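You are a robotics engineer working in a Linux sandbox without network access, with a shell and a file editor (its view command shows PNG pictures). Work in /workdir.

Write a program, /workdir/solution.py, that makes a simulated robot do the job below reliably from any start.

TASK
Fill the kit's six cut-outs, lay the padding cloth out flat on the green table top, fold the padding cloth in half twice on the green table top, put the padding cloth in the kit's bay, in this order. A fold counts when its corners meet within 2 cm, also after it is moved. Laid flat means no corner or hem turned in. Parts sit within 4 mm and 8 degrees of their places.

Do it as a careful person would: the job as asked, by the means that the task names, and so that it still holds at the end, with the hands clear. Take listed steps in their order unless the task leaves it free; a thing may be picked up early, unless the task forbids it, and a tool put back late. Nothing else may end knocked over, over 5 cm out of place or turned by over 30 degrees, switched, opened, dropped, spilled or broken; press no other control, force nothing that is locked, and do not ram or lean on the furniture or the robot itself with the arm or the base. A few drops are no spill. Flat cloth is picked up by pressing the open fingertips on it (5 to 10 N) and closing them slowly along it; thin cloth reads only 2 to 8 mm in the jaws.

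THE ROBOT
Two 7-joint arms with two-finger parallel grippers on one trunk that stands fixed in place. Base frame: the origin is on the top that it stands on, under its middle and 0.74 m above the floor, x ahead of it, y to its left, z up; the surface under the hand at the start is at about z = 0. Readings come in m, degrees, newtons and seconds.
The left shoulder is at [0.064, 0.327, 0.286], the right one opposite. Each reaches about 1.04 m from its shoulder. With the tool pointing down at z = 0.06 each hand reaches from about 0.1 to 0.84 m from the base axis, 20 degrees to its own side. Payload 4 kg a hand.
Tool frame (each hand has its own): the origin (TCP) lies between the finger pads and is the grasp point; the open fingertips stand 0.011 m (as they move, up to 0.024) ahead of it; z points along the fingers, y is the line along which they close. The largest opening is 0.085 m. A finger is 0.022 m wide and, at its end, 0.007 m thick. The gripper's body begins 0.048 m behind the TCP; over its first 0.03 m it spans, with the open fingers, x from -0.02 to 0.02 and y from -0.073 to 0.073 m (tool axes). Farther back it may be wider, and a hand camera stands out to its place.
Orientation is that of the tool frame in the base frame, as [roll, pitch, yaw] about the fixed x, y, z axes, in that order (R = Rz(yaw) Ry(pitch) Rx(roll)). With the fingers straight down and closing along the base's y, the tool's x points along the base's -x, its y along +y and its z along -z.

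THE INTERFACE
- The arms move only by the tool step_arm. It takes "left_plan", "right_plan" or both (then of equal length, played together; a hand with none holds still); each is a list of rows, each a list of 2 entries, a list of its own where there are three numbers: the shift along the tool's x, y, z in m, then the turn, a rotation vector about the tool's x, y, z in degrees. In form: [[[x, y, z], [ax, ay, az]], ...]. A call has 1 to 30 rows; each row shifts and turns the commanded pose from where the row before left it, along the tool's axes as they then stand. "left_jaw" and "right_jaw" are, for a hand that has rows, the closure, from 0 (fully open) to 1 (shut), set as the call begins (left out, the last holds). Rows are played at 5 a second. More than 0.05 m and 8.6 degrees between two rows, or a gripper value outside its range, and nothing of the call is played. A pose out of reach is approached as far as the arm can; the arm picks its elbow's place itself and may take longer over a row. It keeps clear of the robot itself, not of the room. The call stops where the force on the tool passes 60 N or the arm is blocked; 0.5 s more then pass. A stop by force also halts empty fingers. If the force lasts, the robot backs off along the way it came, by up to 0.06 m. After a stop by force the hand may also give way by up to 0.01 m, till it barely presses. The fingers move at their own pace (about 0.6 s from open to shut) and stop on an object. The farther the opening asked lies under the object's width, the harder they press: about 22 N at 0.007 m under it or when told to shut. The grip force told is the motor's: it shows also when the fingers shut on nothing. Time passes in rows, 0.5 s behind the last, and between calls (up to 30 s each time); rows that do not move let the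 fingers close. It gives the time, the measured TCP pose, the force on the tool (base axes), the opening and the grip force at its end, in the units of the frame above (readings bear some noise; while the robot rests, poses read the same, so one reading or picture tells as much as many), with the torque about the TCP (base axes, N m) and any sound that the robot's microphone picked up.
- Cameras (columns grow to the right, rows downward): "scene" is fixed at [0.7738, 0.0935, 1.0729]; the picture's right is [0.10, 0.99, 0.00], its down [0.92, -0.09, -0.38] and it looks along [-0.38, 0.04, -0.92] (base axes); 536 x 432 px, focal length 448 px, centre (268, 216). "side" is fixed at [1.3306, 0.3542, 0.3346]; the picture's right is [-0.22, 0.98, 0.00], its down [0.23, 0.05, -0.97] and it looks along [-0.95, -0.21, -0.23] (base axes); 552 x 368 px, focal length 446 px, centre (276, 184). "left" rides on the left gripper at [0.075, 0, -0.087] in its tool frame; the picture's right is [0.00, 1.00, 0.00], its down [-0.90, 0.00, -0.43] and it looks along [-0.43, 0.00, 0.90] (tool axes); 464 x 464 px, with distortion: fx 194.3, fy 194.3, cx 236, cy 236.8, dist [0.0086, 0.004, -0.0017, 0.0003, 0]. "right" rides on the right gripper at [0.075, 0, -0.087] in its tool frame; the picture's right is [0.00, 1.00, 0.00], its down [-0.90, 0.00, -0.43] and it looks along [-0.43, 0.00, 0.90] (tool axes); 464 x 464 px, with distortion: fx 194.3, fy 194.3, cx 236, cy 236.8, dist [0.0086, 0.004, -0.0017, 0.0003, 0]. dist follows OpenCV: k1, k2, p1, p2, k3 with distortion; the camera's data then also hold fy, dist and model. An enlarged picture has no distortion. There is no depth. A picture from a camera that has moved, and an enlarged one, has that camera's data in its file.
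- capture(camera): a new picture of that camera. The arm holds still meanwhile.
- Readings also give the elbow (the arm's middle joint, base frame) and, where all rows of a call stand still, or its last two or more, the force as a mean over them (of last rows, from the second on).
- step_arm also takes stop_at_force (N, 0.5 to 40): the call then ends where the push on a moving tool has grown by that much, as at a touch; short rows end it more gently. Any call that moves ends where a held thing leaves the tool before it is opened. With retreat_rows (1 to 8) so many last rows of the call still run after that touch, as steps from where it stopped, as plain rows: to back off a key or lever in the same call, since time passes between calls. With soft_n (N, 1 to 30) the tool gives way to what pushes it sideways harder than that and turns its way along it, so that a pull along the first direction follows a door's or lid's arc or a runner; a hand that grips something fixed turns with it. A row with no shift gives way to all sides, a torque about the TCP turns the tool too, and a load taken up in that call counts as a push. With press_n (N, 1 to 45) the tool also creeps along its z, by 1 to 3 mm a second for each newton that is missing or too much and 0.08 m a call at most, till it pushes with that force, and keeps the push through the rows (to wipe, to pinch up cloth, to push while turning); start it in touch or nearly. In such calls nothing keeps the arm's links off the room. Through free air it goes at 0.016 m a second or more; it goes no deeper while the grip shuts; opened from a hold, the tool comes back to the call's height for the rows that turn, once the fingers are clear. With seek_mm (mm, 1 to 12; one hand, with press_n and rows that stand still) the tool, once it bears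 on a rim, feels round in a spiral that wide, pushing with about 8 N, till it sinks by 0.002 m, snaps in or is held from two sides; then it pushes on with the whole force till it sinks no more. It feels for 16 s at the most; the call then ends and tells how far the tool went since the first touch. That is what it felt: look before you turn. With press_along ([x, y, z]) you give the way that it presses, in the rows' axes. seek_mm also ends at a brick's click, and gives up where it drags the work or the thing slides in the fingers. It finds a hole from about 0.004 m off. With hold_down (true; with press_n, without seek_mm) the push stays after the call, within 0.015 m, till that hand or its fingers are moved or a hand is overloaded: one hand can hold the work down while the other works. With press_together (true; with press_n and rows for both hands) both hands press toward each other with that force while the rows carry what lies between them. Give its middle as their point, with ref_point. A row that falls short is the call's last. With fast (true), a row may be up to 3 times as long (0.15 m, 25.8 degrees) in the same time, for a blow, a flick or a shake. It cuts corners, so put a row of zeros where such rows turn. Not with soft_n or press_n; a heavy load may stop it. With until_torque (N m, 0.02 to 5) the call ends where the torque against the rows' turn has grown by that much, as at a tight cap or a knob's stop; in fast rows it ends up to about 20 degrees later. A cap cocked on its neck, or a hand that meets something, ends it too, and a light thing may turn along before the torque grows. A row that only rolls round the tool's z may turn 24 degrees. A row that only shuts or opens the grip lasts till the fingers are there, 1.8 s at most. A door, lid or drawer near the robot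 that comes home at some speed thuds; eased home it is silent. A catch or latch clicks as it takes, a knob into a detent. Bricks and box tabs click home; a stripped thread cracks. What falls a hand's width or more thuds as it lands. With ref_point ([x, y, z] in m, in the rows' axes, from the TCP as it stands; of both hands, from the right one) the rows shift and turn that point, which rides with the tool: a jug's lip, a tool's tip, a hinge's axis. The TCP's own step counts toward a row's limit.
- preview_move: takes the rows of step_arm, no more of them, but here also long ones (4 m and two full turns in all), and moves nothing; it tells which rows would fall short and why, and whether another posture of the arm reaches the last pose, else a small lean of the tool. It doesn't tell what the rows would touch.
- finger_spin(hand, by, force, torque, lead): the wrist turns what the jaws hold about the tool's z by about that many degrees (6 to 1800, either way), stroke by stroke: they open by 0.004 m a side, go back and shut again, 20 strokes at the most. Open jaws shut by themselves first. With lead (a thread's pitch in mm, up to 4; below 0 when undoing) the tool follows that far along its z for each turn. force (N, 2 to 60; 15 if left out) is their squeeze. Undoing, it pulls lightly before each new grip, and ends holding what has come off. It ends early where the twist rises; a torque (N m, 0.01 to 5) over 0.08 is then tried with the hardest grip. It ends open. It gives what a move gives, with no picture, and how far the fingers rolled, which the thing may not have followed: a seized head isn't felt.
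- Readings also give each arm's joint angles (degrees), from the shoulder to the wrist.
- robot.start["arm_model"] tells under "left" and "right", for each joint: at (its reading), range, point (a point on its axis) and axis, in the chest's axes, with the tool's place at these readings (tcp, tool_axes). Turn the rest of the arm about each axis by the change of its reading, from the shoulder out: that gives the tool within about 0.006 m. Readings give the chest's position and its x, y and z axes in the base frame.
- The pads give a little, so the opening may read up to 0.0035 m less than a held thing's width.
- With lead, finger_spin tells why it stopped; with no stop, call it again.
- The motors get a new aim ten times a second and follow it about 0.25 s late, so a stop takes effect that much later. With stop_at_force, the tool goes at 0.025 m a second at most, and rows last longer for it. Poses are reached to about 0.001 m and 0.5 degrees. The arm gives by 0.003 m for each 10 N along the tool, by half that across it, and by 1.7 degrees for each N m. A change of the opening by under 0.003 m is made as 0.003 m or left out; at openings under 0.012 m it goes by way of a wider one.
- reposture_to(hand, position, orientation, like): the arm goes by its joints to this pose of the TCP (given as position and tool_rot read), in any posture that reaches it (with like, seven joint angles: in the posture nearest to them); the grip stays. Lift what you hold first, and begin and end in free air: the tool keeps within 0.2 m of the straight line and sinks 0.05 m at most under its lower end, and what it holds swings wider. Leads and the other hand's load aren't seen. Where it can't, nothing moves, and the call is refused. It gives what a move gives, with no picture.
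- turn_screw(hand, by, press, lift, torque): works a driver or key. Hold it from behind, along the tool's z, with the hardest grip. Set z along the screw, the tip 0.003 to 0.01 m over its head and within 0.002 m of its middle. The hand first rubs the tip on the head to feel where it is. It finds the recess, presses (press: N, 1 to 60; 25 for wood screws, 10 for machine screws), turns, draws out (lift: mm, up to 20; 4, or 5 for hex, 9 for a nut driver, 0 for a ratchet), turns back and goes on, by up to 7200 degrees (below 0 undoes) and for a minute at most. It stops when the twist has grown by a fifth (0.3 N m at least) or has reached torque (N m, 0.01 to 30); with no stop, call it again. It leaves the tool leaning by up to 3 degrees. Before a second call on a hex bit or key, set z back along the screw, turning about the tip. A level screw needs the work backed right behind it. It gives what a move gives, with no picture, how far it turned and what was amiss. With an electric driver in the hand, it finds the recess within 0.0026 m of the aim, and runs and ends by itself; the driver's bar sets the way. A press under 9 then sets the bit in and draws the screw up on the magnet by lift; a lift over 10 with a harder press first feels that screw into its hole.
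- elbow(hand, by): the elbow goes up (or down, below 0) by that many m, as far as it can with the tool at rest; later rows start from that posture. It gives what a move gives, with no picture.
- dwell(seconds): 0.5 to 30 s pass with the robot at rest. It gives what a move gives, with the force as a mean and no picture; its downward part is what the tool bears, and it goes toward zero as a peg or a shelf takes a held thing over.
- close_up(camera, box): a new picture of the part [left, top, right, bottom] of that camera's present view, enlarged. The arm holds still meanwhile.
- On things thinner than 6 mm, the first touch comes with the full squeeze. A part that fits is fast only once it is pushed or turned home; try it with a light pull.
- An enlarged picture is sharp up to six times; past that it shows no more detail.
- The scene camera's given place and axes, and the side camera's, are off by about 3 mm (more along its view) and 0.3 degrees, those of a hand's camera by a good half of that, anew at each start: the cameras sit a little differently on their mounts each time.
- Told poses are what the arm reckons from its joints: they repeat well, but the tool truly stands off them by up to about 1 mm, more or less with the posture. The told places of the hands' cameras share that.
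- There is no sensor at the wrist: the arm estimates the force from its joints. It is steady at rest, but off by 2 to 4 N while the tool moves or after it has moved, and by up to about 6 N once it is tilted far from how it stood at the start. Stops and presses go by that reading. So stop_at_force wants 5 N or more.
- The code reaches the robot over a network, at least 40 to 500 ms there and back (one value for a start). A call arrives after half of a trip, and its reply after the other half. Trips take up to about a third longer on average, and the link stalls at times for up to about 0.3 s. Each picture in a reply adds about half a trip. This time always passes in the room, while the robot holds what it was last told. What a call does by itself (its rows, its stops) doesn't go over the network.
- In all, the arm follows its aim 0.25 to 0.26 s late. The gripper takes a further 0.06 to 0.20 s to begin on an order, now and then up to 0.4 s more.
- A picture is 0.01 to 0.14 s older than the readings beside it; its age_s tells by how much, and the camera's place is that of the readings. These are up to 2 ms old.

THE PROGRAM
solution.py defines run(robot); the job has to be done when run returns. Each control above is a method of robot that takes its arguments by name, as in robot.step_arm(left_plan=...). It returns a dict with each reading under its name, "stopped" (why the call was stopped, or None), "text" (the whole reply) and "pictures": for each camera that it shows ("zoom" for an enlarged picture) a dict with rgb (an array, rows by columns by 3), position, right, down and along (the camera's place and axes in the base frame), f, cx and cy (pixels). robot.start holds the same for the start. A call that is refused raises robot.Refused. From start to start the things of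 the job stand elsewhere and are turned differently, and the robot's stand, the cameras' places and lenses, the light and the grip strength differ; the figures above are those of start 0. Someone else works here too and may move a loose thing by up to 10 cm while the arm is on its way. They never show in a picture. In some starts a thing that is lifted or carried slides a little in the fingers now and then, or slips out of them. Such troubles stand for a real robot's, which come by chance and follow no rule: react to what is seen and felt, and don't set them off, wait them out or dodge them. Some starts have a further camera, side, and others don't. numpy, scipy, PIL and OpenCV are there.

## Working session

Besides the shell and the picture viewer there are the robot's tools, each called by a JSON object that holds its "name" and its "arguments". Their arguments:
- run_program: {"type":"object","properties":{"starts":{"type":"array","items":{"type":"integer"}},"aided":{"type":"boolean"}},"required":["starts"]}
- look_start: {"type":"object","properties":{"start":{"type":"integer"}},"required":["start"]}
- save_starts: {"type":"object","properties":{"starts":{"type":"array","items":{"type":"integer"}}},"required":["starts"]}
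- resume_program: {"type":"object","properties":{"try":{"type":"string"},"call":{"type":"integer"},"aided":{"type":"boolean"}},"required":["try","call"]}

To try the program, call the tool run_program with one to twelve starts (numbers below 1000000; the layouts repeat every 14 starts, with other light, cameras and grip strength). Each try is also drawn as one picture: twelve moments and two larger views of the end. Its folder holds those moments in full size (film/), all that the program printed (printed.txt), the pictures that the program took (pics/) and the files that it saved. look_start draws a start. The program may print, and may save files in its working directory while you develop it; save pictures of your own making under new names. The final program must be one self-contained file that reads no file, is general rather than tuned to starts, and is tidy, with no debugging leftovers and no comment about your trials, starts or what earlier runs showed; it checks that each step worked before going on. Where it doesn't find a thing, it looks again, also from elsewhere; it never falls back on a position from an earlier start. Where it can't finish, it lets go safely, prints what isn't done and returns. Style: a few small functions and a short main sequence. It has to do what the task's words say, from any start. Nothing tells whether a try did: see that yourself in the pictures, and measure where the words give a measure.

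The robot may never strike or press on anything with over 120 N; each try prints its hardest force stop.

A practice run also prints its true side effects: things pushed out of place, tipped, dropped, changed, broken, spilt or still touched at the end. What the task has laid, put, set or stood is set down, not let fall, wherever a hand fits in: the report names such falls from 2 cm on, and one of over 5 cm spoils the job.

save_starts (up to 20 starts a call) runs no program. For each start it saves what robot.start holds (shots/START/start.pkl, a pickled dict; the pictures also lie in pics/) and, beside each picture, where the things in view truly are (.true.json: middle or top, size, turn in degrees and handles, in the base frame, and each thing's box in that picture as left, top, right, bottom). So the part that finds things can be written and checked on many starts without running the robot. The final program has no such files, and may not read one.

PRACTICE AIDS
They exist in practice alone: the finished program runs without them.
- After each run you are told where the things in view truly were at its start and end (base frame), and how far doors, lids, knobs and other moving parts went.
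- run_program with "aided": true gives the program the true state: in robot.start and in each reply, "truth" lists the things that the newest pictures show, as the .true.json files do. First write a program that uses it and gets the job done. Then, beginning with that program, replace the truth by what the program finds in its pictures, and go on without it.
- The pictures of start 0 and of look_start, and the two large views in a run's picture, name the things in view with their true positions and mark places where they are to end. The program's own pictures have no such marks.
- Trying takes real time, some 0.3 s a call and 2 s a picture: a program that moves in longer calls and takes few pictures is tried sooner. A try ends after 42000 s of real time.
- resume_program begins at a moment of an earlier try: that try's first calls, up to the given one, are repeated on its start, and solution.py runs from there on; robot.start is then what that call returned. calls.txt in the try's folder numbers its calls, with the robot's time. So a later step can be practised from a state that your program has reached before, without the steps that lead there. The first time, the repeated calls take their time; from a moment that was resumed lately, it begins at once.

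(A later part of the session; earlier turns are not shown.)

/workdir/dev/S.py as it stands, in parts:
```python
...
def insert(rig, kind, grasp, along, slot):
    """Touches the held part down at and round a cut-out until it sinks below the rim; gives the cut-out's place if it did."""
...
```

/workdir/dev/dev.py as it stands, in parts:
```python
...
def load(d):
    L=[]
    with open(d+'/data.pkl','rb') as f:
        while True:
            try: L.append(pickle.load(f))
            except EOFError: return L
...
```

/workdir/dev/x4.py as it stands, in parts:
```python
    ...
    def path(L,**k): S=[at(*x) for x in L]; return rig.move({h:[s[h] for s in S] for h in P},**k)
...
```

```bash
cd /workdir && cat src/e_shape.py src/f_hands.py src/g_spread.py
```

```text
# ---------------------------------------------------------------- seeing the cloth

CLOTH, SPACING = 0.314, 0.002
Corner = namedtuple("Corner", "tip behind ahead angle index")
Work = namedtuple("Work", "xy yaw edge tray")


def trace(picture, centre, half):
    """The largest patch of cloth in a picture, as evenly spaced points counter-clockwise round it."""
    plan = Plan(picture, centre, half, 0.001 if half < 0.35 else 0.002, 0.002)
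    cloth = cv2.morphologyEx(plan.mask("yellow").astype(np.uint8), cv2.MORPH_OPEN, plan.disc(0.002))
    for blob in plan.blobs(cloth, 0.006)[:5]:
        border = plan.grown(blob, 0.012) & ~blob
        if blob.sum() * plan.cell ** 2 < 0.003 or (plan.mask("green") | plan.mask("blue"))[border].mean() < 0.25:
            continue
        column, row = max(cv2.findContours(blob.astype(np.uint8), 0, 1)[0], key=len)[::-1, 0].T
        ring = plan.xy[row, column]
        ring = np.mean([np.roll(ring, shift, 0) for shift in (-1, 0, 1)], 0)
        run = np.r_[0, np.cumsum(length(np.diff(ring, axis=0)))]
        return np.array([np.interp(np.arange(0, run[-1], SPACING), run, each) for each in ring.T]).T
    return None


def area(outline):
    return cross(outline, np.roll(outline, -1, 0)).sum() / 2


def middle(outline):
    return np.array(cv2.minEnclosingCircle(outline.astype(np.float32) * 1000)[0]) / 1000


def fit_line(points):
    """A point on the line through some points, and its direction from the first to the last."""
    dx, dy, x, y = cv2.fitLine(np.float32(points) * 1000, cv2.DIST_HUBER, 0, 0.01, 0.001).ravel()
    way = np.array([dx, dy], float)
    return np.array([x, y], float) / 1000, way * np.sign(way @ (points[-1] - points[0]))


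def meet(first, second):
    return first[0] + first[1] * cross(second[0] - first[0], second[1]) / cross(first[1], second[1])


def corners(outline):
    """The outline's pointed places, each with the directions of the edges that leave it."""
    behind, ahead = np.roll(outline, 12, 0) - outline, np.roll(outline, -12, 0) - outline
    angles = (heading(behind.T) - heading(ahead.T)) % 360
    found = []
    for index in np.flatnonzero(angles < 135):
        if angles[index] == np.roll(angles, 8 - index)[:17].min():
            lines = [fit_line(outline[(index + way * np.arange(4, 21)) % len(outline)]) for way in (-1, 1)]
            angle = (heading(lines[0][1]) - heading(lines[1][1])) % 360
            if 20 < angle < 140:
                tip = meet(*lines) if length(meet(*lines) - outline[index]) < 0.008 else outline[index]
                found.append(Corner(tip, lines[0][1], lines[1][1], angle, index))
    return found


def inward(corner):
    return unit(heading(corner.behind + corner.ahead))


def frame(outline):
    """The four corners, counter-clockwise, where the outline's four main sides would meet."""
    points = cv2.boxPoints(cv2.minAreaRect(np.float32(outline) * 1000)).astype(float) / 1000
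    for _ in range(2):
        marks = np.sort([length(outline - point).argmin() for point in points])
        sides = np.split(np.roll(outline, -marks[0], 0), marks[1:] - marks[0])
        if min(map(len, sides)) < 10:
            break
        lines = [fit_line(side) for side in sides]
        points = np.array([meet(lines[i - 1], lines[i]) for i in range(4)])
    return points


def sides(points):
    return length(np.roll(points, -1, 0) - points)


def facing_first(points, way):
    """The four corners rolled round so that the first two are those of the side that faces a way."""
    leading = max(range(4), key=lambda i: unit(heading(points[(i + 1) % 4] - points[i]) - 90) @ unit(way))
    return np.roll(points, -leading, 0)


def extent(outline, way):
    """The corners of the shape that the cloth would fill, the first two facing a way, and its own ends near them."""
    square = facing_first(frame(outline), way)
    return square, outline[np.argmax(outline @ (square - square.mean(0)).T, 0)]


def view_cloth(rig, hand, near, radius, turn=0, shift=0):
    """The cloth's outline as a hand's camera sees it from above a place."""
    yaw = easy_yaw(hand, near) + turn
    picture = rig.look(hand, raised(near, 0), yaw, radius, above=1.45 * radius, shift=shift - 0.1 * radius * unit(yaw))
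    outline = trace(picture, near, radius + 0.02)
    dev.keep("cloth", c=near, half=radius + 0.02, outline=outline, green=rig.green.get(hand), hand=hand, bias=rig.bias[hand])  #dev
    return outline


def overhead(rig, near, radius):
    """The place nearest to a wanted one that the left camera can look down on, and the outline seen from there."""
    back = unit(easy_yaw("left", near))
    over = np.maximum(shoulder("left") - np.clip(reach("left", near), 0.25, 0.62) * back, (0.2, -1))
    cramped = max(0.39 - reach("left", over), 0)
    return over, view_cloth(rig, "left", over, radius, 90 * (cramped > 0), -0.85 * cramped * back)


def survey(rig, near, radius=0.27):
    """Clears the view and gives the cloth's outline, looking for it elsewhere if need be."""
    rig.park_both()
    rig.grip(SIDE, 0)
    elsewhere = (trace(picture, (0.35, 0.1), 0.6) for picture in views(rig))
    for _ in range(8):
        over, outline = overhead(rig, near, radius)
        if outline is None:
            outline = next((each for each in elsewhere if each is not None), None)
            if outline is None:
                break
        elif length(outline - over).max() < radius - 0.02 or radius > 0.25 and length(middle(outline) - near) < 0.015:
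            return outline
        near, radius = middle(outline), 0.27
    raise Failed("the cloth was not found")


def work_place(rig, tray):
    """Where the open cloth has most room, the way along which it is laid there, and the table's edge nearby."""
    way = wrap(tray.yaw, 10, 90)
    wanted, free = 0.355 * unit(way / 3.5), False
    for turn in (-45, 45):
        picture = rig.look("left", raised(wanted, 0), easy_yaw("left", wanted) + turn, 0.6, above=0.38)
        plan = Plan(picture, wanted, 0.4, 0.004)
        free |= plan.mask("green") | plan.mask("yellow")
    taken = ~plan.blobs(free, 0.03)[0]
    square = plan.within(wanted + turned(box(-CLOTH, CLOTH, -CLOTH, CLOTH) / 2, way))
    room = cv2.distanceTransform(1 - cv2.dilate(np.uint8(taken), np.uint8(square)), cv2.DIST_L2, 5) * plan.cell
    merit = np.minimum(room, 0.045) - 0.4 * length(plan.xy - wanted)
    dev.save("room.png", np.dstack([taken * 255, room * 3000, square * 100])[::-1])  #dev
    xy = plan.xy.reshape(-1, 2)[merit.argmax()]
    out, along = np.moveaxis(turned(plan.xy - xy, 90 - tray.yaw), -1, 0)
    rim = np.median([out[~taken & (abs(along - lane) < 0.004)].max() for lane in np.linspace(-0.15, 0.1, 7)])
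    return Work(xy, way, Place(xy + turned((rim, -0.045), tray.yaw - 90), tray.yaw + 90), tray)


# ---------------------------------------------------------------- handling the cloth

PINCH, TOUCH_Z, LAID_Z, HOVER_Z, PRESS_GAP = 0.044, 0.027, 0.032, 0.11, 0.014

# Hanging cloth meets the table while the hands glide from the height top to the height bottom,
# on a run so long that its lower edge trails out and is not tucked under.
Glide = namedtuple("Glide", "top bottom run")


def stance(rig, grips, turn=0, goal=None):
    """Poses for some (place, closing direction) pairs, easy on the wrists there and after a turn."""
    options = []
    for flips in itertools.product((90, -90), repeat=len(grips)):
        poses = {hand: Pose(xy, TOUCH_Z, fitting_yaw(hand, xy, closing + flip))
                 for (hand, (xy, closing)), flip in zip(grips.items(), flips)}
        cost = sum(strain(hand, xy, yaw) + strain(hand, xy if goal is None else goal, yaw + turn)
                   for hand, (xy, _, yaw, _) in poses.items())
        if len(poses) == 2:
            cameras = [xy - CAMERA[0] * unit(yaw) for xy, _, yaw, _ in poses.values()]
            cost += np.interp(length(cameras[0] - cameras[1]), (0.08, 0.11, 0.25), (500, 2, 0))
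        options.append((cost, poses))
    return min(options, key=lambda option: option[0])[1]


def share_out(*grips):
    """Gives two (place, closing direction) pairs to the hands that are nearest to them."""
    return min(({"left": left, "right": right} for left, right in (grips, grips[::-1])),
               key=lambda option: sum(reach(hand, grip[0]) ** 2 for hand, grip in option.items()))


def come_down(rig, poses, gap):
    """Brings the fingertips just over the table, the nearer hand first; tells whether all hands got there."""
    centre = np.mean([pose.xy for pose in poses.values()], 0)
    order = sorted(poses, key=lambda hand: poses[hand].xy[0])
    for hand in order[1:]:
        rig.park(hand)
    for hand, pose in zip(order, map(poses.get, order)):
        aside = (len(poses) - 1) * max(0.11 - length(pose.xy - centre), 0) * unit(heading(pose.xy - centre))
        rig.rise([hand], HOVER_Z)
        rig.travel(hand, Pose(pose.xy + aside, (rig.pose(hand).z + HOVER_Z) / 2, pose.yaw), gap=gap)
    return (rig.move({hand: [pose._replace(z=HOVER_Z), pose._replace(z=pose.z + 0.035)] for hand, pose in poses.items()})
            and rig.move({hand: [pose] for hand, pose in poses.items()}, step=0.015))


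def holding(rig, hands):
    return all(0.0004 < rig.gap(hand) < 0.016 for hand in hands)


def gather(rig, hands, width, steps, force, pinned=0):
    """Presses the open fingertips on the cloth and closes them slowly along it; the one that lies the way pinned stays put."""
    rig.grip(hands, width, rows=5, press_n=force)
    dev.log("  pressed", [(h, rig.pose(h).z, rig.force(h)[2], rig.pose(h).tilt) for h in hands])  #dev
    starts = {hand: rig.pose(hand).xy for hand in hands}
    for gap in np.linspace(width, 0.005, steps + 1)[1:]:
        rig.move({hand: [rig.pose(hand)._replace(xy=xy + (width - gap) / 2 * pinned)] for hand, xy in starts.items()},
                 settle=1, gap=gap, press_n=force)
    rig.move({hand: [rig.pose(hand)._replace(z=rig.pose(hand).z + 0.0022)] for hand in hands})
    rig.grip(hands, 0, rows=2)
    rig.laden.update(hands)
    dev.log("  pinched", [(h, rig.gap(h), rig.reading[h + "_grasp_force"], rig.pose(h).z, rig.pose(h).xy, rig.pose(h).yaw) for h in hands])  #dev


def pinch(rig, poses, width=PINCH, steps=3, pinned=0):
    """Takes hold of lying cloth, trying again with a hand that gets none; tells whether all hands have it."""
    if not come_down(rig, poses, width):
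        return False
    empty = list(poses)
    for force in (8, 10):
        gather(rig, empty, width, steps, force, pinned)
        empty = [hand for hand in poses if not holding(rig, [hand])]
        if not empty:
            dev.cl("pinched")  #dev
            return True
        rig.rise(empty, TOUCH_Z + 0.012)
        rig.move({hand: [poses[hand]] for hand in empty}, step=0.003, gap=width)
    return False


def apart(rig, span, z):
    """The moves that bring the two hands to a span and a height."""
    line, centre = (rig.pose("left").xy + sign * rig.pose("right").xy for sign in (-1, 1))
    return {hand: [Pose((centre + side * span * unit(heading(line))) / 2, z)] for hand, side in SIDE.items()}


def hand_span(rig):
    return length(rig.pose("left").xy - rig.pose("right").xy)


def let_go(rig, work):
    """Lowers whatever cloth the hands hold to the table, opens them and takes them clear of it and each other."""
    hands = sorted(rig.laden)
    height = max((rig.pose(hand).z for hand in hands), default=0)
    if height > 0.07:
        dev.log("LOWERING", hands, height)  #dev
        if len(hands) == 1:
            rig.park(OTHER[hands[0]], 40)
        for z in min(height, 0.33), 0.05:
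            carry(rig, hands, [(work.xy, z, 0)], step=0.02)
    if hands:
        rig.grip(hands, 0.03)
    rig.rise(SIDE, HOVER_Z, step=0.02)
    if hand_span(rig) < 0.22:
        rig.move(apart(rig, 0.24, HOVER_Z + 0.02))


def carry(rig, hands, stops, **options):
    """Moves hands as one through some (place, height, turn) stops; tells whether they got there with the cloth."""
    held = {hand: rig.pose(hand) for hand in hands}
    centre = np.mean([pose.xy for pose in held.values()], 0)
    paths = {hand: [Pose(xy + turned(pose.xy - centre, turn), z, pose.yaw + turn) for xy, z, turn in stops]
             for hand, pose in held.items()}
    rig.move(paths, **options)
    return holding(rig, hands) and all(length(rig.pose(hand).xy - paths[hand][-1].xy) < 0.04 for hand in hands)


def hang(rig, goal, high, turn):
    """Lifts the cloth with both hands till it hangs, and turns it on its way to a place."""
    centre, z = (rig.pose("left").xy + rig.pose("right").xy) / 2, rig.pose("left").z
    early = min(0.3, 0.25 * high / length(goal - centre))
    stops = [(centre + (goal - centre) * early * share, max(high * share, z), 0) for share in (0.5, 1)]
    stops += [(centre + (goal - centre) * (early + (1 - early) * share), high, turn * share) for share in (0.25, 0.5, 0.75, 1)]
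    done = carry(rig, SIDE, stops, step=0.01 + high / 18, settle=4)
    dev.log("  gaps", [rig.gap(h) for h in SIDE]); dev.cl("hang"); dev.peek(rig, "side", high)  #dev
    return done


def lay(rig, turn, end, glide):
    """Hangs the held cloth, turns it, and draws it down flat up to a place."""
    way = unit(end.yaw)
    low = end.xy - 0.95 * (glide.bottom - LAID_Z) * way
    draw = [(low - glide.run * way, glide.top, 0), (low, glide.bottom, 0), (end.xy - 0.01 * way, LAID_Z + 0.012, 0), (end.xy, LAID_Z, 0)]
    done = hang(rig, draw[0][0], glide.top + 0.02, turn) and carry(rig, SIDE, draw, step=0.03, settle=1)
    dev.cl("laid")  #dev
    return done


# ---------------------------------------------------------------- laying the cloth out flat

OPEN, CURL = 0.84, 0.0125


def tip_pose(hand, corner, over=False):
    """The pose that pinches a corner; drawn out from there, the cloth turns over or it doesn't."""
    xy = corner.tip + 0.03 * inward(corner)
    return Pose(xy, TOUCH_Z, fitting_yaw(hand, xy, heading(inward(corner)) + 180 * (not over)))


def take_up(rig, work, outline, misses, across):
    """Pinches a point that sticks out of the cloth, along its length or across it; gives the hand that has it, or None."""
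    options = []
    for corner, hand, over in itertools.product(corners(outline), SIDE, (True, False)):
        pose = tip_pose(hand, corner, over)
        room = min(length(pose.xy), *(reach(each, pose.xy) for each in SIDE), 0.12 + clearance(work.tray, pose.xy))
        cost = abs(corner.angle - 85) / 40 + (10 if across else -25) * length(corner.tip - outline.mean(0))
        cost += 30 * max(0.17 - room, 0)
        cost += 3 * abs(reach(hand, pose.xy) - 0.45) + strain(hand, pose.xy, pose.yaw) / 2 - 2 * over
        cost += 3 * sum(length(pose.xy - miss) < 0.03 for miss in misses)
        if 0.24 < reach(hand, pose.xy) < 0.72:
            options.append((cost, hand, pose))
    if not options:
        raise Failed("the cloth lies where no hand gets at it")
    _, hand, pose = min(options, key=lambda option: option[0])
    rig.park(OTHER[hand], 40)
    dev.log("take", hand, pose.xy, pose.yaw, dev.which(pose.xy))  #dev
    if pinch(rig, {hand: pose}):
        return hand
    misses.append(pose.xy)
    return None


def draw_out(rig, work, hand):
    """Hangs the cloth from one hand and draws it along the table; gives the corner that trails."""
    lane, yaw = np.array([0, SIDE[hand]]), 180 - 90 * SIDE[hand]
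    centre = work.xy * (0.96, 0.6)
    rig.go(hand, Pose(rig.pose(hand).xy, 0.14), step=0.025)
    if not holding(rig, [hand]):
        return None
    rig.travel(hand, Pose(centre, 0.42, yaw), Pose(centre - 0.265 * lane, 0.44, yaw), step=0.035, settle=5)
    dev.log("  gap", rig.gap(hand)); dev.cl("hang"); dev.peek(rig, "side")  #dev
    if holding(rig, [hand]):
        course = (-0.26, 0.415), (0.005, 0.29), (0.245, 0.06), (0.26, 0.045)
        rig.go(hand, *[Pose(centre + along * lane, z) for along, z in course], step=0.03)
    dev.cl("drawn")  #dev
    if not holding(rig, [hand]):
        return None
    outline = view_cloth(rig, OTHER[hand], centre - 0.05 * lane, 0.2, SIDE[hand] * 45)
    found = [] if outline is None else corners(outline)
    return max(found, key=lambda corner: length(corner.tip - rig.pose(hand).xy), default=None)


def tauten(rig, longest):
    """Lifts the cloth between the hands and draws it straight, with a little slack; tells whether both still have it."""
    rig.move(apart(rig, min(hand_span(rig) - 0.02, longest), 0.1), step=0.02, settle=1)
    if holding(rig, SIDE) and hand_span(rig) < longest - 0.01 and not rig.move(apart(rig, longest, 0.1), step=0.004, stop_at_force=7):
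        rig.move(apart(rig, hand_span(rig) - 0.008, 0.1))
    dev.log("  span", hand_span(rig))  #dev
    return holding(rig, SIDE)


def unfurl(rig, work, hand):
    """Lays the cloth that a hand holds down hanging from a corner and a far hem, which leaves a whole hem free."""
    for enough in (0.35, 0.32, 0.29):
        corner = hand and draw_out(rig, work, hand)
        if not corner:
            return
        other, held = OTHER[hand], rig.pose(hand).xy
        dev.log("trailing", corner.tip, corner.angle, length(corner.tip - held), dev.which(corner.tip), [wrap(heading(w) - heading(held - corner.tip)) for w in (corner.behind, corner.ahead)])  #dev
        if length(corner.tip - held) > enough:
            xy = corner.tip + 0.062 * min(corner.behind, corner.ahead, key=lambda way: way[0])
            xy += 0.02 * unit(heading(held - xy))
            if pinch(rig, stance(rig, {other: (xy, heading(held - xy) + 90)})) and tauten(rig, 0.33):
                line = rig.pose("left").xy - rig.pose("right").xy
                lay(rig, wrap(90 - heading(line)), Place(np.array([work.xy[0] - 0.08, 0.02]), 180), Glide(0.3, 0.26, 0.08))
            return
        let_go(rig, work)
        rig.park(hand, 40)
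        hand = other if pinch(rig, {other: tip_pose(other, corner)}) else None


def free_hem(outline, facing):
    """How unlike a whole hem the likeliest edge is, and its two corners; one that faces a way is preferred."""
    options = []
    for first, second in itertools.permutations(corners(outline), 2):
        chord = second.tip - first.tip
        between = np.roll(outline, -first.index, 0)[:(second.index - first.index) % len(outline)]
        if 0.24 < length(chord) < 0.33 and len(between) * SPACING < 0.42:
            bends = [abs(wrap(heading(way) - heading(chord))) for way in (first.ahead, -second.behind)]
            cost = (abs(first.angle - 90) + abs(second.angle - 90) + sum(bends) / 2) / 40
            cost += abs(length(chord) - 0.305) / 0.03 + abs(cross(between - first.tip, chord)).max() / 0.025
            cost += (1 - unit(heading(chord) - 90) @ facing) / 2
            options.append((cost, first, second))
    return min(options, key=lambda option: option[0], default=(np.inf, None, None))


def lay_open(rig, work, first, second, over=False):
    """Takes the cloth up by a hem's corners and lays it down open, or turned over; gives the way its far hem faces."""
    ends = (first.tip, first.ahead, first.behind), (second.tip, second.behind, second.ahead)
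    grips = share_out(*[(tip + 0.031 * hem + 0.015 * side, heading(hem)) for tip, hem, side in ends])
    facing = heading(second.tip - first.tip) - 90
    turn = wrap(work.yaw + 90 - heading(grips["left"][0] - grips["right"][0]))
    way = work.yaw + 180 * ((abs(wrap(facing + turn - work.yaw)) > 90) != over)
    dev.log("hem", first.tip, second.tip, first.angle, second.angle, dev.which(first.tip), dev.which(second.tip), "way", way, "turn", turn)  #dev
    end = Place(work.xy + (CLOTH / 2 - 0.015 - 0.02 * over) * unit(way), way)
    if (pinch(rig, stance(rig, grips, turn, work.xy), PINCH, 4) and tauten(rig, CLOTH - 0.074)
            and lay(rig, turn, end, Glide(0.305, 0.245, 0.12)) and not over):
        rig.grip(SIDE, 0, rows=4, press_n=4)
        wider = {hand: [Pose(rig.pose(hand).xy + 0.028 * SIDE[hand] * unit(work.yaw + 90), rig.pose(hand).z)] for hand in SIDE}
        rig.move(wider, step=0.008, settle=1, gap=0.056, press_n=4)
    let_go(rig, work)
    return -unit(way)


def nip_corner(rig, hand, yaw, tip, out, missing):
    """Gathers the cloth across a turned-under corner till the tip springs out, and smooths it again."""
    xy = tip - (missing + 0.024) * out
    if come_down(rig, {hand: Pose(xy, TOUCH_Z, fitting_yaw(hand, xy, yaw + 90, 180))}, 0.04):
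        for gap, rows in (0.04, 5), (0.031, 2), (0.022, 2), (0.012, 2):
            rig.grip([hand], gap, rows=rows, press_n=7)
        rig.go(hand, Pose(xy + 0.006 * out, rig.pose(hand).z), step=0.005, settle=1)
        rig.grip([hand], 0.044, rows=5, press_n=3)


def iron_corner(rig, hand, yaw, tip, out, missing):
    """Pins the cloth with one finger of a leaning hand while the other lifts a turned-over corner outward and lays it flat."""
    pin, stroke = np.clip(2 * missing + 0.028, 0.055, 0.09), []
    for gap, lean in zip(np.linspace(0.012, pin - 0.02, 7), (12, 12, 12, 11, 9, 6, 0)):
        ahead = np.interp(gap, (0.02, 0.05, FULL_GAP), (0.024, 0.0215, 0.011))
        along, z = turned((gap / 2 + 0.007, ahead), lean)
        stroke.append((gap, Pose(tip + (along - pin) * out, z + 0.001, yaw, -lean * out)))
    if come_down(rig, {hand: stroke[0][1]._replace(z=TOUCH_Z + 0.002)}, stroke[0][0]):
        for gap, pose in stroke:
            rig.go(hand, pose, turn=3, settle=2, gap=gap, press_n=7)


def unroll_corner(rig, hand, yaw, tip, out, missing):
    """Rolls a turned-under corner out against the table with the fingertips, and draws it back to its place."""
    start = Pose(tip - (missing + 0.012) * out, TOUCH_Z + 0.015, yaw)
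    if come_down(rig, {hand: start}, 0):
        rig.go(hand, *[Pose(start.xy - share * missing * out, TOUCH_Z + z) for share, z in ((0.4, 0.005), (2, 0))], step=0.003)
        rig.grip([hand], 0, press_n=5)
        rig.go(hand, Pose(start.xy, rig.pose(hand).z), step=0.008, press_n=3)


def mend_corner(rig, stroke, tip, centre, missing):
    """Works on a curled corner with the hand that reaches it best."""
    hand, out = min(SIDE, key=lambda each: abs(reach(each, tip) - 0.5)), heading(tip - centre)
    rig.park(OTHER[hand])
    stroke(rig, hand, stance(rig, {hand: (tip, out)})[hand].yaw, tip, unit(out), missing)
    dev.cl(stroke.__name__ + " " + str(dev.which(tip)))  #dev
    rig.rise([hand], 0.06, step=0.012)


def stretch_hem(rig, first, second):
    """Presses on the two ends of a hem and draws them apart."""
    along = heading(second - first)
    inset = turned([(0.017, 0.015), (-0.017, 0.015)], along)
    poses = stance(rig, share_out((first + inset[0], along), (second + inset[1], along)))
    by = max(CLOTH - length(second - first), 0) + 0.012
    if come_down(rig, poses, PRESS_GAP):
        rig.grip(SIDE, PRESS_GAP, rows=4, press_n=4)
        rig.move({hand: [Pose(pose.xy + by / 2 * unit(heading(pose.xy - poses[OTHER[hand]].xy)), rig.pose(hand).z)]
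                  for hand, pose in poses.items()}, step=0.004, settle=1, press_n=4)
    rig.rise(SIDE, 0.06, step=0.012)
    dev.cl("stretched %.0f" % (by * 1000))  #dev


def smooth(rig, work, outline):
    """Takes curls and bumps out of open cloth as far as that goes; gives its outline."""
    stretched, plans = {}, {}
    while area(outline) > OPEN * CLOTH ** 2:
        square, ends = extent(outline, work.yaw)
        missing, hems = length(square - ends), sides(ends)
        dev.log("frame", np.round(sides(square) * 1000), np.round(length(square[:2] - square[2:]) * 1000), "hems", np.round(hems * 1000), "missing", np.round(missing * 1000))  #dev
        curled = [i for i in np.argsort(-missing) if missing[i] > (CURL if i in plans else 0.0095)]
        slack = [i for i in np.argsort(hems) if stretched.get(i, 0) + 0.004 < hems[i] < CLOTH - 0.007]
        if curled and missing.max() < 0.036 and length(square.mean(0) - work.xy) < 0.06:
            worst, large = curled[0], missing[curled[0]] > 0.021
            plan = plans.setdefault(worst, [iron_corner, nip_corner, nip_corner, unroll_corner] if large else
                                    [nip_corner, iron_corner, unroll_corner, nip_corner])
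            if len(plan) <= 2 * large:
                break
            mend_corner(rig, plan.pop(0), square[worst], square.mean(0), missing[worst])
        elif slack and not curled and all(hems[i] > CLOTH - 0.02 or i in slack for i in stretched):
            stretched[slack[0]] = hems[slack[0]]
            stretch_hem(rig, ends[slack[0]], ends[(slack[0] + 1) % 4])
        else:
            break
        outline = survey(rig, middle(outline))
        dev.cl("survey area %.2f" % (area(outline) / CLOTH ** 2))  #dev
    return outline


def turn_over(rig, work, first, second):
    """Lays the cloth on its other face, irons the trailing corners there, and lays it open again from these."""
    dev.log("TURNOVER")  #dev
    facing = lay_open(rig, work, first, second, over=True)
    for strokes_left in 2, 1, 0:
        outline = survey(rig, work.xy)
        dev.cl("survey area %.2f" % (area(outline) / CLOTH ** 2))  #dev
        if area(outline) < 0.7 * CLOTH ** 2:
            return facing
        square, ends = extent(outline, heading(facing))
        missing = length(square - ends)[:2]
        if not (strokes_left and 0.0095 < missing.max() < 0.05):
            break
        mend_corner(rig, iron_corner, square[missing.argmax()], square.mean(0), missing.max())
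    _, first, second = free_hem(outline, 8 * facing)
    return lay_open(rig, work, first, second) if first else facing


def flaws(outline):
    """How far the worst corner of open cloth falls short, the way from it to the middle, and how far the worst hem does."""
    if area(outline) < OPEN * CLOTH ** 2:
        return np.inf, np.zeros(2), np.inf
    square, ends = extent(outline, 0)
    missing = length(square - ends)
    return missing.max(), unit(heading(square.mean(0) - square[missing.argmax()])), CLOTH - sides(ends).min()


def spread(rig, work):
    """Opens the cloth out flat and square on the table; gives its corners."""
    misses, facing, shares, unfurled = [], unit(0) / 2, [0], False
    for attempt in range(30):
        dev.budget(rig, Failed)  #dev
        outline = survey(rig, work.xy)
        dev.cl("SURVEY area %.2f" % (area(outline) / CLOTH ** 2))  #dev
        outline = smooth(rig, work, outline)
        share, (curl, away, slack) = area(outline) / CLOTH ** 2, flaws(outline)
        if curl < CURL and slack < 0.014 + attempt / 2500:
            dev.cl("FLAT calls %d" % dev.N[0])  #dev
            return frame(outline)
        stubborn = CURL <= curl < (0.07 if shares[-1] > OPEN else 0.036)
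        cost, first, second = free_hem(outline, 4 * away if stubborn else facing)
        dev.log("hem cost", cost)  #dev
        if cost < 4.3 and len(shares) < 6 and share > np.clip(shares[-1] + 0.05, 0.38, 0.75):
            facing, unfurled = (turn_over if stubborn else lay_open)(rig, work, first, second), False
            shares.append(share)
        else:
            unfurl(rig, work, take_up(rig, work, outline, misses, across=unfurled and share > 0.28))
            let_go(rig, work)
            facing, shares, unfurled = unit(0) / 2, [0], True
    raise Failed("the cloth could not be laid out flat")
```

```bash
cd /workdir && cat src/h_fold.py src/i_main.py; cat runs/120_start64/log.txt | cut -c1-220 | tail -40; ls runs/120_start64
```

```text
# ---------------------------------------------------------------- folding and packing

FOLD_PINCH, LEAD, OVERHANG = 0.048, CLOTH / 4 - 0.006, 0.075


def pinch_doubled(rig, poses):
    """Lifts doubled cloth by its fold, so that a ridge of both layers rises into the other hand's jaws."""
    crease, hems = poses["left"], poses["right"]._replace(z=TOUCH_Z + 0.001)
    if not come_down(rig, {"left": crease, "right": hems}, FOLD_PINCH):
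        return False
    gather(rig, ["left"], FOLD_PINCH, 5, 8)
    if not holding(rig, ["left"]):
        return False
    for lift in 0.064, 0.076:
        rig.grip(["right"], FOLD_PINCH)
        rig.go("left", Pose(crease.xy + 0.004 * unit(heading(hems.xy - crease.xy)), TOUCH_Z + lift), step=0.012, settle=2)
        for gap, rows in (0.034, 3), (0.019, 3), (0.008, 3), (0, 6):
            rig.grip(["right"], gap, rows=rows)
        dev.log("  ridge", lift, rig.gap("right"))  #dev
        if 0.0028 < rig.gap("right") < 0.008:
            break
    rig.laden.add("right")
    rig.move(apart(rig, np.hypot(hand_span(rig), lift), 0.07), step=0.012)
    dev.log("  doubled gaps", [rig.gap(h) for h in SIDE], "span", hand_span(rig), rig.force("left"), rig.force("right"))  #dev
    dev.cl("pinched")  #dev
    return holding(rig, SIDE)


def slip_off(rig, hands, way):
    """Lets a laid fold out of the jaws without pushing its top layer back."""
    poses = {hand: rig.pose(hand) for hand in hands}
    rig.move({hand: [Pose(pose.xy + 0.006 * unit(way), pose.z)] for hand, pose in poses.items()}, gap=0.018, settle=3)
    rig.move({hand: [Pose(pose.xy + 0.016 * unit(way), pose.z + 0.04)] for hand, pose in poses.items()}, step=0.01, gap=0.028)
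    dev.cl("released")  #dev


def track(start, end):
    """Where the folded edge goes, and how far it has turned, as the cloth's middle follows a smooth curve."""
    pull, t = length(end.xy - start.xy) / 3, np.linspace(0, 1, 13)[:, None]
    knots = start.xy, start.xy + pull * unit(start.yaw), end.xy - pull * unit(end.yaw), end.xy
    points = sum(ways * t ** i * (1 - t) ** (3 - i) * knot for i, (ways, knot) in enumerate(zip((1, 3, 3, 1), knots)))
    yaws = [*heading(np.gradient(points, axis=0).T)[1:-1], end.yaw]
    return [(xy + LEAD * unit(yaw), wrap(yaw - start.yaw)) for xy, yaw in zip(points[1:], yaws)]


def draw_up(rig, edge, end, doubled):
    """Draws the hanging cloth over the table's edge to a place; tells whether it got there."""
    z = LAID_Z if doubled else 0.05
    if not carry(rig, SIDE, [(edge.xy + inside * unit(edge.yaw), z, 0) for inside in (-OVERHANG, 0.03)], step=0.015):
        return False
    if doubled:  # the weight that still hangs evens the layers out in the eased jaws
        rig.grip(["right"], 0.0145)
    stops = [(xy, z, by) for xy, by in track(edge, end)]
    stops[-1] = stops[-1][0], LAID_Z, stops[-1][2]
    return carry(rig, SIDE, stops, step=0.013, settle=1)


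def fold(rig, work, points, end, doubled):
    """Lifts the cloth by its middle line, so that the halves hang together beside the table, and draws it back on."""
    a, b, c, d = points
    centre, edge, half = points.mean(0), work.edge, length(b + c - a - d) / 4
    line = wrap(heading(b + c - a - d), edge.yaw - 45, 180)
    turn, insets = edge.yaw - 90 - line, (0.008, 0.02) if doubled else (0.021, 0.021)
    grips = {hand: (centre + SIDE[hand] * (half - inset) * unit(line), line + 90) for hand, inset in zip(SIDE, insets)}
    poses = stance(rig, grips, turn, edge.xy)
    dev.log("fold at", centre, line, turn, dev.foldcheck(centre, line), [p.yaw for p in poses.values()], "calls", dev.N[0])  #dev
    held = pinch_doubled(rig, poses) if doubled else pinch(rig, poses, FOLD_PINCH, 6)
    if held and hang(rig, edge.xy - OVERHANG * unit(edge.yaw), 0.2, turn):
        if draw_up(rig, edge, end, doubled):
            dev.cl("laid"); dev.peek(rig, "side", 0.12)  #dev
            slip_off(rig, SIDE, end.yaw)
        else:
            rig.rise(SIDE, 0.2, step=0.02)
    let_go(rig, work)


def folded(outline, way, width):
    """The corners of cloth that lies neatly folded with a crease of some width facing a way, or None."""
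    points = facing_first(frame(outline), way)
    excess = sides(points) - np.tile((width, CLOTH / 2), 2)
    astray = max(abs(cv2.pointPolygonTest(np.float32(points) * 1000, point * 1000, True)) for point in outline) / 1000
    dev.result("fold1" if width == CLOTH else "fold2"); dev.cl("folded"); dev.log("CHECK excess", np.round(excess * 1000), "astray", round(astray * 1000), "missing", [round(1000 * length(outline - q).min()) for q in points], "calls", dev.N[0])  #dev
    return points if -0.016 < excess.min() and excess.max() < 0.0135 and astray < 0.0145 else None


def tip_shortfall(rig, tip, centre):
    """How far a corner falls short of its place when seen from right above, as one does that stands up."""
    outline = overhead(rig, tip, 0.22)[1]
    short = np.inf if outline is None else ((tip - outline) @ unit(heading(tip - centre))).min()
    dev.log("  tip", dev.which(tip), short, dev.cloth()[length(dev.cloth()[:, :2] - tip).argmin(), 2])  #dev
    return short


def first_fold(rig, work, points):
    """Folds along the middle line that will leave a flat-lying corner on top of the stack."""
    end, centre = Place(work.xy, (work.edge.yaw + 20) // 90 * 90), points.mean(0)
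    points = facing_first(points, work.edge.yaw)
    if tip_shortfall(rig, points[3], centre) > max(tip_shortfall(rig, points[0], centre), 0.002) + 0.002:
        points = np.roll(points, -1, 0)
    fold(rig, work, points, end, doubled=False)
    return folded(survey(rig, end.xy, 0.22), end.yaw, CLOTH)


def second_fold(rig, work, points):
    end = Place(work.edge.xy + 0.15 * unit(work.edge.yaw), work.edge.yaw)
    fold(rig, work, np.roll(points, -1, 0), end, doubled=True)
    return folded(survey(rig, end.xy, 0.17), end.yaw, CLOTH / 2)


def draw_into_bay(rig, tray, crease, depth):
    """Pins the folded cloth some depth behind its last crease, takes it by that and draws it over the bay's wall."""
    way, wall = unit(tray.yaw), tray.xy + turned((-0.115, BAY.mean(0)[1]), tray.yaw)
    turn, back = wrap(tray.yaw - crease.yaw), -unit(crease.yaw)
    far, width = 0.186 - depth / 3, depth + 0.014
    course = track(Place(crease.xy + (LEAD + depth - 0.022) * back, crease.yaw), Place(wall + 0.03 * way, tray.yaw))
    course.append((wall + far * way, turn))
    heights = (-0.09, -0.025, 0.03, 0.11, far), (0.048, 0.09, 0.09, 0.065, BAY_FLOOR + LAID_Z + 0.003)
    stops = [(place, np.interp((place - wall) @ way, *heights), by) for place, by in course]
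    poses = stance(rig, {"left": (crease.xy + (depth - width / 2) * back, crease.yaw)}, turn, wall)
    if pinch(rig, poses, width, 6, pinned=back) and carry(rig, ["left"], stops, step=0.015, settle=1):
        dev.cl("in"); dev.peek(rig, "side", 0.15)  #dev
        slip_off(rig, ["left"], tray.yaw)


def pack(rig, work, points):
    """Puts the folded cloth in the bay, taking it again if it stays behind; gives its corners if it lies there neatly."""
    tray = find_tray(rig)
    bay = tray.xy + turned(BAY.mean(0), tray.yaw)
    for depth in 0.023, 0.044, 0.036, 0.05:
        facing = heading(points[1] - points[0]) - 90
        draw_into_bay(rig, tray, Place(points[:2].mean(0), facing), depth)
        let_go(rig, work)
        outline = survey(rig, bay, 0.17)
        inside = turned(outline - bay, -tray.yaw)
        dev.log("BAY margins", np.round((inside.min(0) - BAY.min(0) + BAY.mean(0)) * 1000), np.round((BAY.max(0) - BAY.mean(0) - inside.max(0)) * 1000))  #dev
        if (abs(inside) < np.ptp(BAY, axis=0) / 2 + 0.004).all():
            return folded(outline, tray.yaw, CLOTH / 2)
        stayed = length(middle(outline) - points.mean(0)) < 0.05
        points = folded(outline, facing, CLOTH / 2) if stayed else None
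        if points is None:
            break
    return None


# ---------------------------------------------------------------- the job

def fill_kit(rig):
    tray = find_tray(rig)
    calibrate(rig, tray)
    for kind, index in itertools.product(KINDS, range(len(ROWS))):
        dev.log("FILL", kind.name, index)  #dev
        tray = fill(rig, tray, kind, index)


def stow_cloth(rig):
    """Spreads, folds and packs the cloth, starting over where a step does not come out neatly."""
    work = work_place(rig, find_tray(rig))
    dev.YAW[0] = work.yaw; dev.log("CLOTH calls", dev.N[0], work)  #dev
    for _ in range(8):
        points = spread(rig, work)
        for step in first_fold, second_fold, pack:
            points = step(rig, work, points)
            if points is None:
                break
        else:
            return
    raise Failed("the cloth did not end up neatly folded in the bay")


def withdraw(rig):
    """Sets down whatever a hand still holds, and takes both hands clear."""
    for hand in SIDE:
        if rig.gap(hand) > 0.001 and rig.reading[hand + "_grasp_force"] > 10:
            rig.go(hand, Pose(rig.pose(hand).xy, TOUCH_Z), step=0.005, stop_at_force=6)
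            rig.grip([hand], min(rig.gap(hand) + 0.02, FULL_GAP))
    rig.park_both()


def run(robot):
    rig = Rig(robot)
    dev.RESUMED[0] = robot.start["time"] > 1  #dev
    steps = [(fill_kit, "filling the cut-outs"), (stow_cloth, "spreading, folding and packing the cloth")]
    steps = steps[dev.RESUMED[0]:]  #dev
    try:
        withdraw(rig)
        while steps:
            steps[0][0](rig)
            steps.pop(0)
    except (Failed, robot.Refused) as error:
        dev.log("FAILED", error)  #dev
        print(f"Stopped because {error}. Not done: {'; '.join(name for _, name in steps)}.")
    with contextlib.suppress(robot.Refused):
        withdraw(rig)
    dev.log("END real", dev.time.time() - dev.T0)  #dev
  159   seated [[-0.5278 -1.0556] -0.104] [0.4838 0.8158] [[0.65 0.264 0.026] 45 0]
  159 FILL guard 0
  164   study left guard [0.586 0.092] 179.9 [[0.5848 0.0903] 304.1] [0.7674 0.9474]
  166   study left guard [0.5848 0.0903] 124.1 [[0.5847 0.0901] 304.1] [0.7983 0.9737]
  168   again None [0.3363 0.07895]
  172   grip 0 0.1325 [[65.2 11.6 19.7] 0]
  179   study left guard [0.53  0.124] 179.9 None [0.6064 1]
  180   lying 0.7033 [[0.5012 0.1297] 164] True other 0.6064 [[0.5 0.13 0.018] -56 0]
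  186   study left guard [0.526 0.116] 95.45 None [0.6254 0.9737]
  188   lying 0.7106 [[0.5026 0.1307] 164] True other 0.6081 [[0.5 0.13 0.018] -56 0]
  198   study left guard [0.528 0.126] 216.6 None [0.6359 0.9605]
  200   lying 0.693 [[0.5011 0.1297] 168] True other 0.605 [[0.5 0.13 0.018] -56 0]
  210   study left guard [0.544 0.134] 150 None [0.5609 0.25]
  211   lying 0.7005 [[0.5017 0.1285] 172] True other 0.6006 [[0.5 0.13 0.018] -56 0]
  212   study left guard [0.528 0.124] 158.1 None [0.6114 1]
  213   lying 0.7085 [[0.5009 0.1299] 164] True other 0.6043 [[0.5 0.13 0.018] -56 0]
  215   study left guard [0.516 0.168] 156.1 None [0.658 0.9605]
  217   lying 0.5942 [[0.5    0.1242] 12] True other 0.5563 [[0.5 0.13 0.018] -56 0]
  218   study left guard [0.502 0.092] 160.7 None [0.6038 0.9605]
  219   lying 0.6455 [[0.5029 0.1337] 144] True other 0.578 [[0.5 0.13 0.018] -56 0]
  220   study left guard [0.496 0.086] 151.9 None [0.5995 0.9474]
  222   lying 0.628 [[0.5039 0.1348] 148] True other 0.548 [[0.5 0.13 0.018] -56 0]
  223   study left guard [0.48  0.152] 150.9 [[0.5263 0.1228] 304.6] [0.7824 0.9605]
  225   study left guard [0.5263 0.1228] 124.6 None [0.6272 0.9868]
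  227   lying 0.5178 [[0.5003 0.127 ] 12] True other 0.4845 [[0.5 0.13 0.018] -56 0]
  228   study left guard [0.498 0.084] 157.4 None [0.59 0.9474]
  229   lying 0.623 [[0.5036 0.1347] 144] True other 0.5599 [[0.5 0.13 0.018] -56 0]
  231   study left guard [0.486 0.16 ] 150.9 [[0.5262 0.1233] 304.7] [0.7664 0.9342]
  233   study left guard [0.5262 0.1233] 124.7 None [0.6346 1]
  235   lying 0.545 [[0.4995 0.1251] 12] True other 0.513 [[0.5 0.13 0.018] -56 0]
  236   study left guard [0.502 0.14 ] 158.4 [[0.5264 0.123 ] 304.7] [0.7337 1]
  238   study left guard [0.5264 0.123 ] 124.7 None [0.6293 0.9868]
  240   lying 0.598 [[0.5   0.128] 164] True other 0.561 [[0.5 0.13 0.018] -56 0]
  241   study left guard [0.512 0.166] 157 [[0.5269 0.1233] 304.7] [0.6759 0.9342]
  243   study left guard [0.5269 0.1233] 124.7 None [0.6225 0.9737]
  245   lying 0.5897 [[0.5001 0.1241] 4] True other 0.5669 [[0.5 0.13 0.018] -56 0]
  246   study left guard [0.5   0.094] 160.4 None [0.6135 0.9474]
  247   lying 0.6449 [[0.5031 0.134 ] 144] True other 0.5768 [[0.5 0.13 0.018] -56 0]
  247 FAILED no loose guard was found
  253 END real 231.7
calls.txt
data.pkl
film
film.png
log.txt
pics
printed.txt
solution.py
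```

```bash
cd /workdir && ls runs/120_start64/pics | sed -n 30,60p | tr '\n' ' '; grep -n "close_up" runs/120_start64/calls.txt | sed -n 22,30p; sed -n 1,200p dev/dev.py 2>/dev/null | head -150 || ls dev
```

```text
032_zoom.png 039_zoom.json 039_zoom.png 052_zoom.json 052_zoom.png 055_left.json 055_left.png 057_zoom.json 057_zoom.png 059_zoom.json 059_zoom.png 061_zoom.json 061_zoom.png 068_zoom.json 068_zoom.png 076_zoom.json 076_zoom.png 079_left.json 079_left.png 081_zoom.json 081_zoom.png 083_zoom.json 083_zoom.png 086_zoom.json 086_zoom.png 092_zoom.json 092_zoom.png 100_zoom.json 100_zoom.png 103_left.json 103_left.png 87:87 139.0 s close_up
89:89 140.3 s close_up
94:94 149.1 s close_up
101:101 159.4 s close_up
105:105 164.1 s close_up
107:107 166.4 s close_up
109:109 167.8 s close_up
117:117 178.8 s close_up
119:119 180.3 s close_up
import numpy as np, pickle, time, cv2
truth=None; T0=time.time(); arms=None; N=[0]; last=None
np.set_printoptions(precision=4,suppress=True,linewidth=200)
def fmt(a):
    if isinstance(a,(float,np.floating)): return '%.4g'%a
    if isinstance(a,(tuple,list)): return '['+' '.join(map(fmt,a))+']'
    if isinstance(a,dict): return '{'+' '.join(f'{k}:{fmt(v)}' for k,v in a.items())+'}'
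    return str(a)
def log(*a):
    with open('log.txt','a') as f: print('%5.0f'%(arms.reading['time'] if arms else 0),*map(fmt,a),file=f)
def called(a,control,reply):
    global truth,arms,last
    arms=a; N[0]+=1
    if 'truth' in reply: truth=reply['truth']
    if control in('close_up','capture'): last=list(reply['pictures'].values())[0]
    if reply['stopped'] and 'as was asked' not in reply['stopped']: log('   stopped:',reply['stopped'][:200])
def things(name): return [t for t in truth or [] if t['name']==name]
def keep(tag,**k):
    r={x:v for x,v in arms.reading.items() if x not in('pictures','text','truth')}
    with open('data.pkl','ab') as f: pickle.dump(dict(tag=tag,pic=last,truth=truth,reading=r,**k),f)
def load(d):
    L=[]
    with open(d+'/data.pkl','rb') as f:
        while True:
            try: L.append(pickle.load(f))
            except EOFError: return L
def save(name,rgb): cv2.imwrite(name,np.clip(rgb,0,255).astype(np.uint8)[...,::-1] if rgb.ndim==3 else np.clip(rgb,0,255).astype(np.uint8))
def short(a,paths):
    for h,p in paths.items():
        q=a.pose(h); e=np.linalg.norm(np.hstack(q)[:3]-np.hstack(p[-1][:2]))
        if e>0.0135: log('   short',h,e,np.hstack(p[-1][:2]),p[-1].yaw,'at',np.hstack(q),a.reading[h+'_joint angles'])
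PARTS=('lashing coil','small cam buckle','edge guard')
def nearest(xy):
    L=[t for t in truth or [] if t['name'] in PARTS]
    if not L: return None
    t=min(L,key=lambda t:np.linalg.norm(np.array(t['centre'][:2])-xy)); return t['centre'],t['yaw'],t['tilt']
def inhand(rig,h):
    p=rig.pose(h); t=nearest(p.xy)
    if t is None: return None
    d=np.array(t[0][:2])-p.xy; y=np.radians(p.yaw); return np.round(1000*np.array([d@[np.cos(y),np.sin(y)],d@[-np.sin(y),np.cos(y)],p.z-t[0][2]]),1),t[2]
def cloth():
    t=things('padding cloth'); return np.array(t[0]['own_corners']) if t else None
YAW=[45]
def cl(tag=''):
    t=things('padding cloth')
    if not t: log('  #',tag,'not in view'); return None
    t=t[0]; C=np.array(t['own_corners']); y=np.radians(YAW[0]); U=np.c_[C[:,:2]@[np.cos(y),np.sin(y)],C[:,:2]@[-np.sin(y),np.cos(y)],C[:,2]]
    d=lambda i,j:int(round(1000*np.linalg.norm(C[i]-C[j])))
    log('  #',tag,' '.join('(%d %d %d)'%tuple(np.round(p*1000)) for p in U),'open',t['lies_open'],'top',t['top_z'],'sides',[d(i,(i+1)%4) for i in range(4)],'diag',[d(0,2),d(1,3)]); return C
def snap(rig,cam='scene',rad=0.24,c=None):
    p=rig.call('capture',camera=cam)['pictures'][cam] if cam not in CAM else CAM[cam]; CAM[cam]=p
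    if c is None:
        t=things('padding cloth'); c=t[0]['centre'] if t else [0.33,0.04,0]
    d=np.array(c)-p['position']; z=d@p['along']; u=p['cx']+p['f']*(d@p['right'])/z; v=p['cy']+p['f']*(d@p['down'])/z; k=p['f']*rad/z; H,W=p['rgb'].shape[:2]
    rig.call('close_up',camera=cam,box=[float(np.clip(x,0,n)) for x,n in((u-k,W),(v-k,H),(u+k,W),(v+k,H))])
CAM={}
def uv(u,v): y=np.radians(YAW[0]); return u*np.array([np.cos(y),np.sin(y)])+v*np.array([-np.sin(y),np.cos(y)])
LASTC=[None]
def which(xy):
    C=cloth()
    if C is None: return None
    d=np.linalg.norm(C[:,:2]-xy,axis=1); return 'c%d@%dmm'%(d.argmin(),d.min()*1000)
TRIES=7
def peek(rig,cam,depth=0.3,c=None):
    if cam not in rig.robot.start['pictures'] and cam not in CAM and not RESUMED[0]: return
    try: snap(rig,cam,0.06+0.7*depth,c)
    except Exception as e: return
    keep('peek')
RESUMED=[False]
def foldcheck(centre,line):
    C=cloth()
    if C is None: return None
    y=np.radians(line); d=C[:,:2]-centre; n=d@[np.sin(y),-np.cos(y)]; e=d@[np.cos(y),np.sin(y)]
    return 'n',np.round(n*1000),'e',np.round(e*1000)
def result(tag):
    C=cloth()
    if C is None: return log('RESULT',tag,'not seen')
    D=np.linalg.norm(C[:,None]-C,axis=2)*1000
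    if tag=='fold1': log('RESULT',tag,sorted(np.round(D[np.triu_indices(4,1)]))[:2])
    else: log('RESULT',tag,'max',round(D.max()))
def variant():
    import os
    p='/workdir/dev/counter'; n=int(open(p).read()); open(p,'w').write(str(n+1)); return n
LIMIT=[1e9]
def budget(rig,Failed):
    if rig.reading['time']>LIMIT[0]: raise Failed('dev time limit')
```

```bash
cd /workdir && cat > dev/t30.py <<'E'
import sys; sys.path.insert(0,'dev')
import dev, cv2, numpy as np
L=[k for k in dev.load('runs/120_start64') if k.get('name')=='guard' or k['tag']=='lying']
ims=[cv2.resize(np.asarray(k['pic']['rgb']),(400,400)) for k in L[:8]]
cv2.imwrite('dev/m1.png',np.vstack([np.hstack(ims[:4]),np.hstack(ims[4:])])[...,::-1])
E
python3 dev/t30.py
```

```text
(no output)
```

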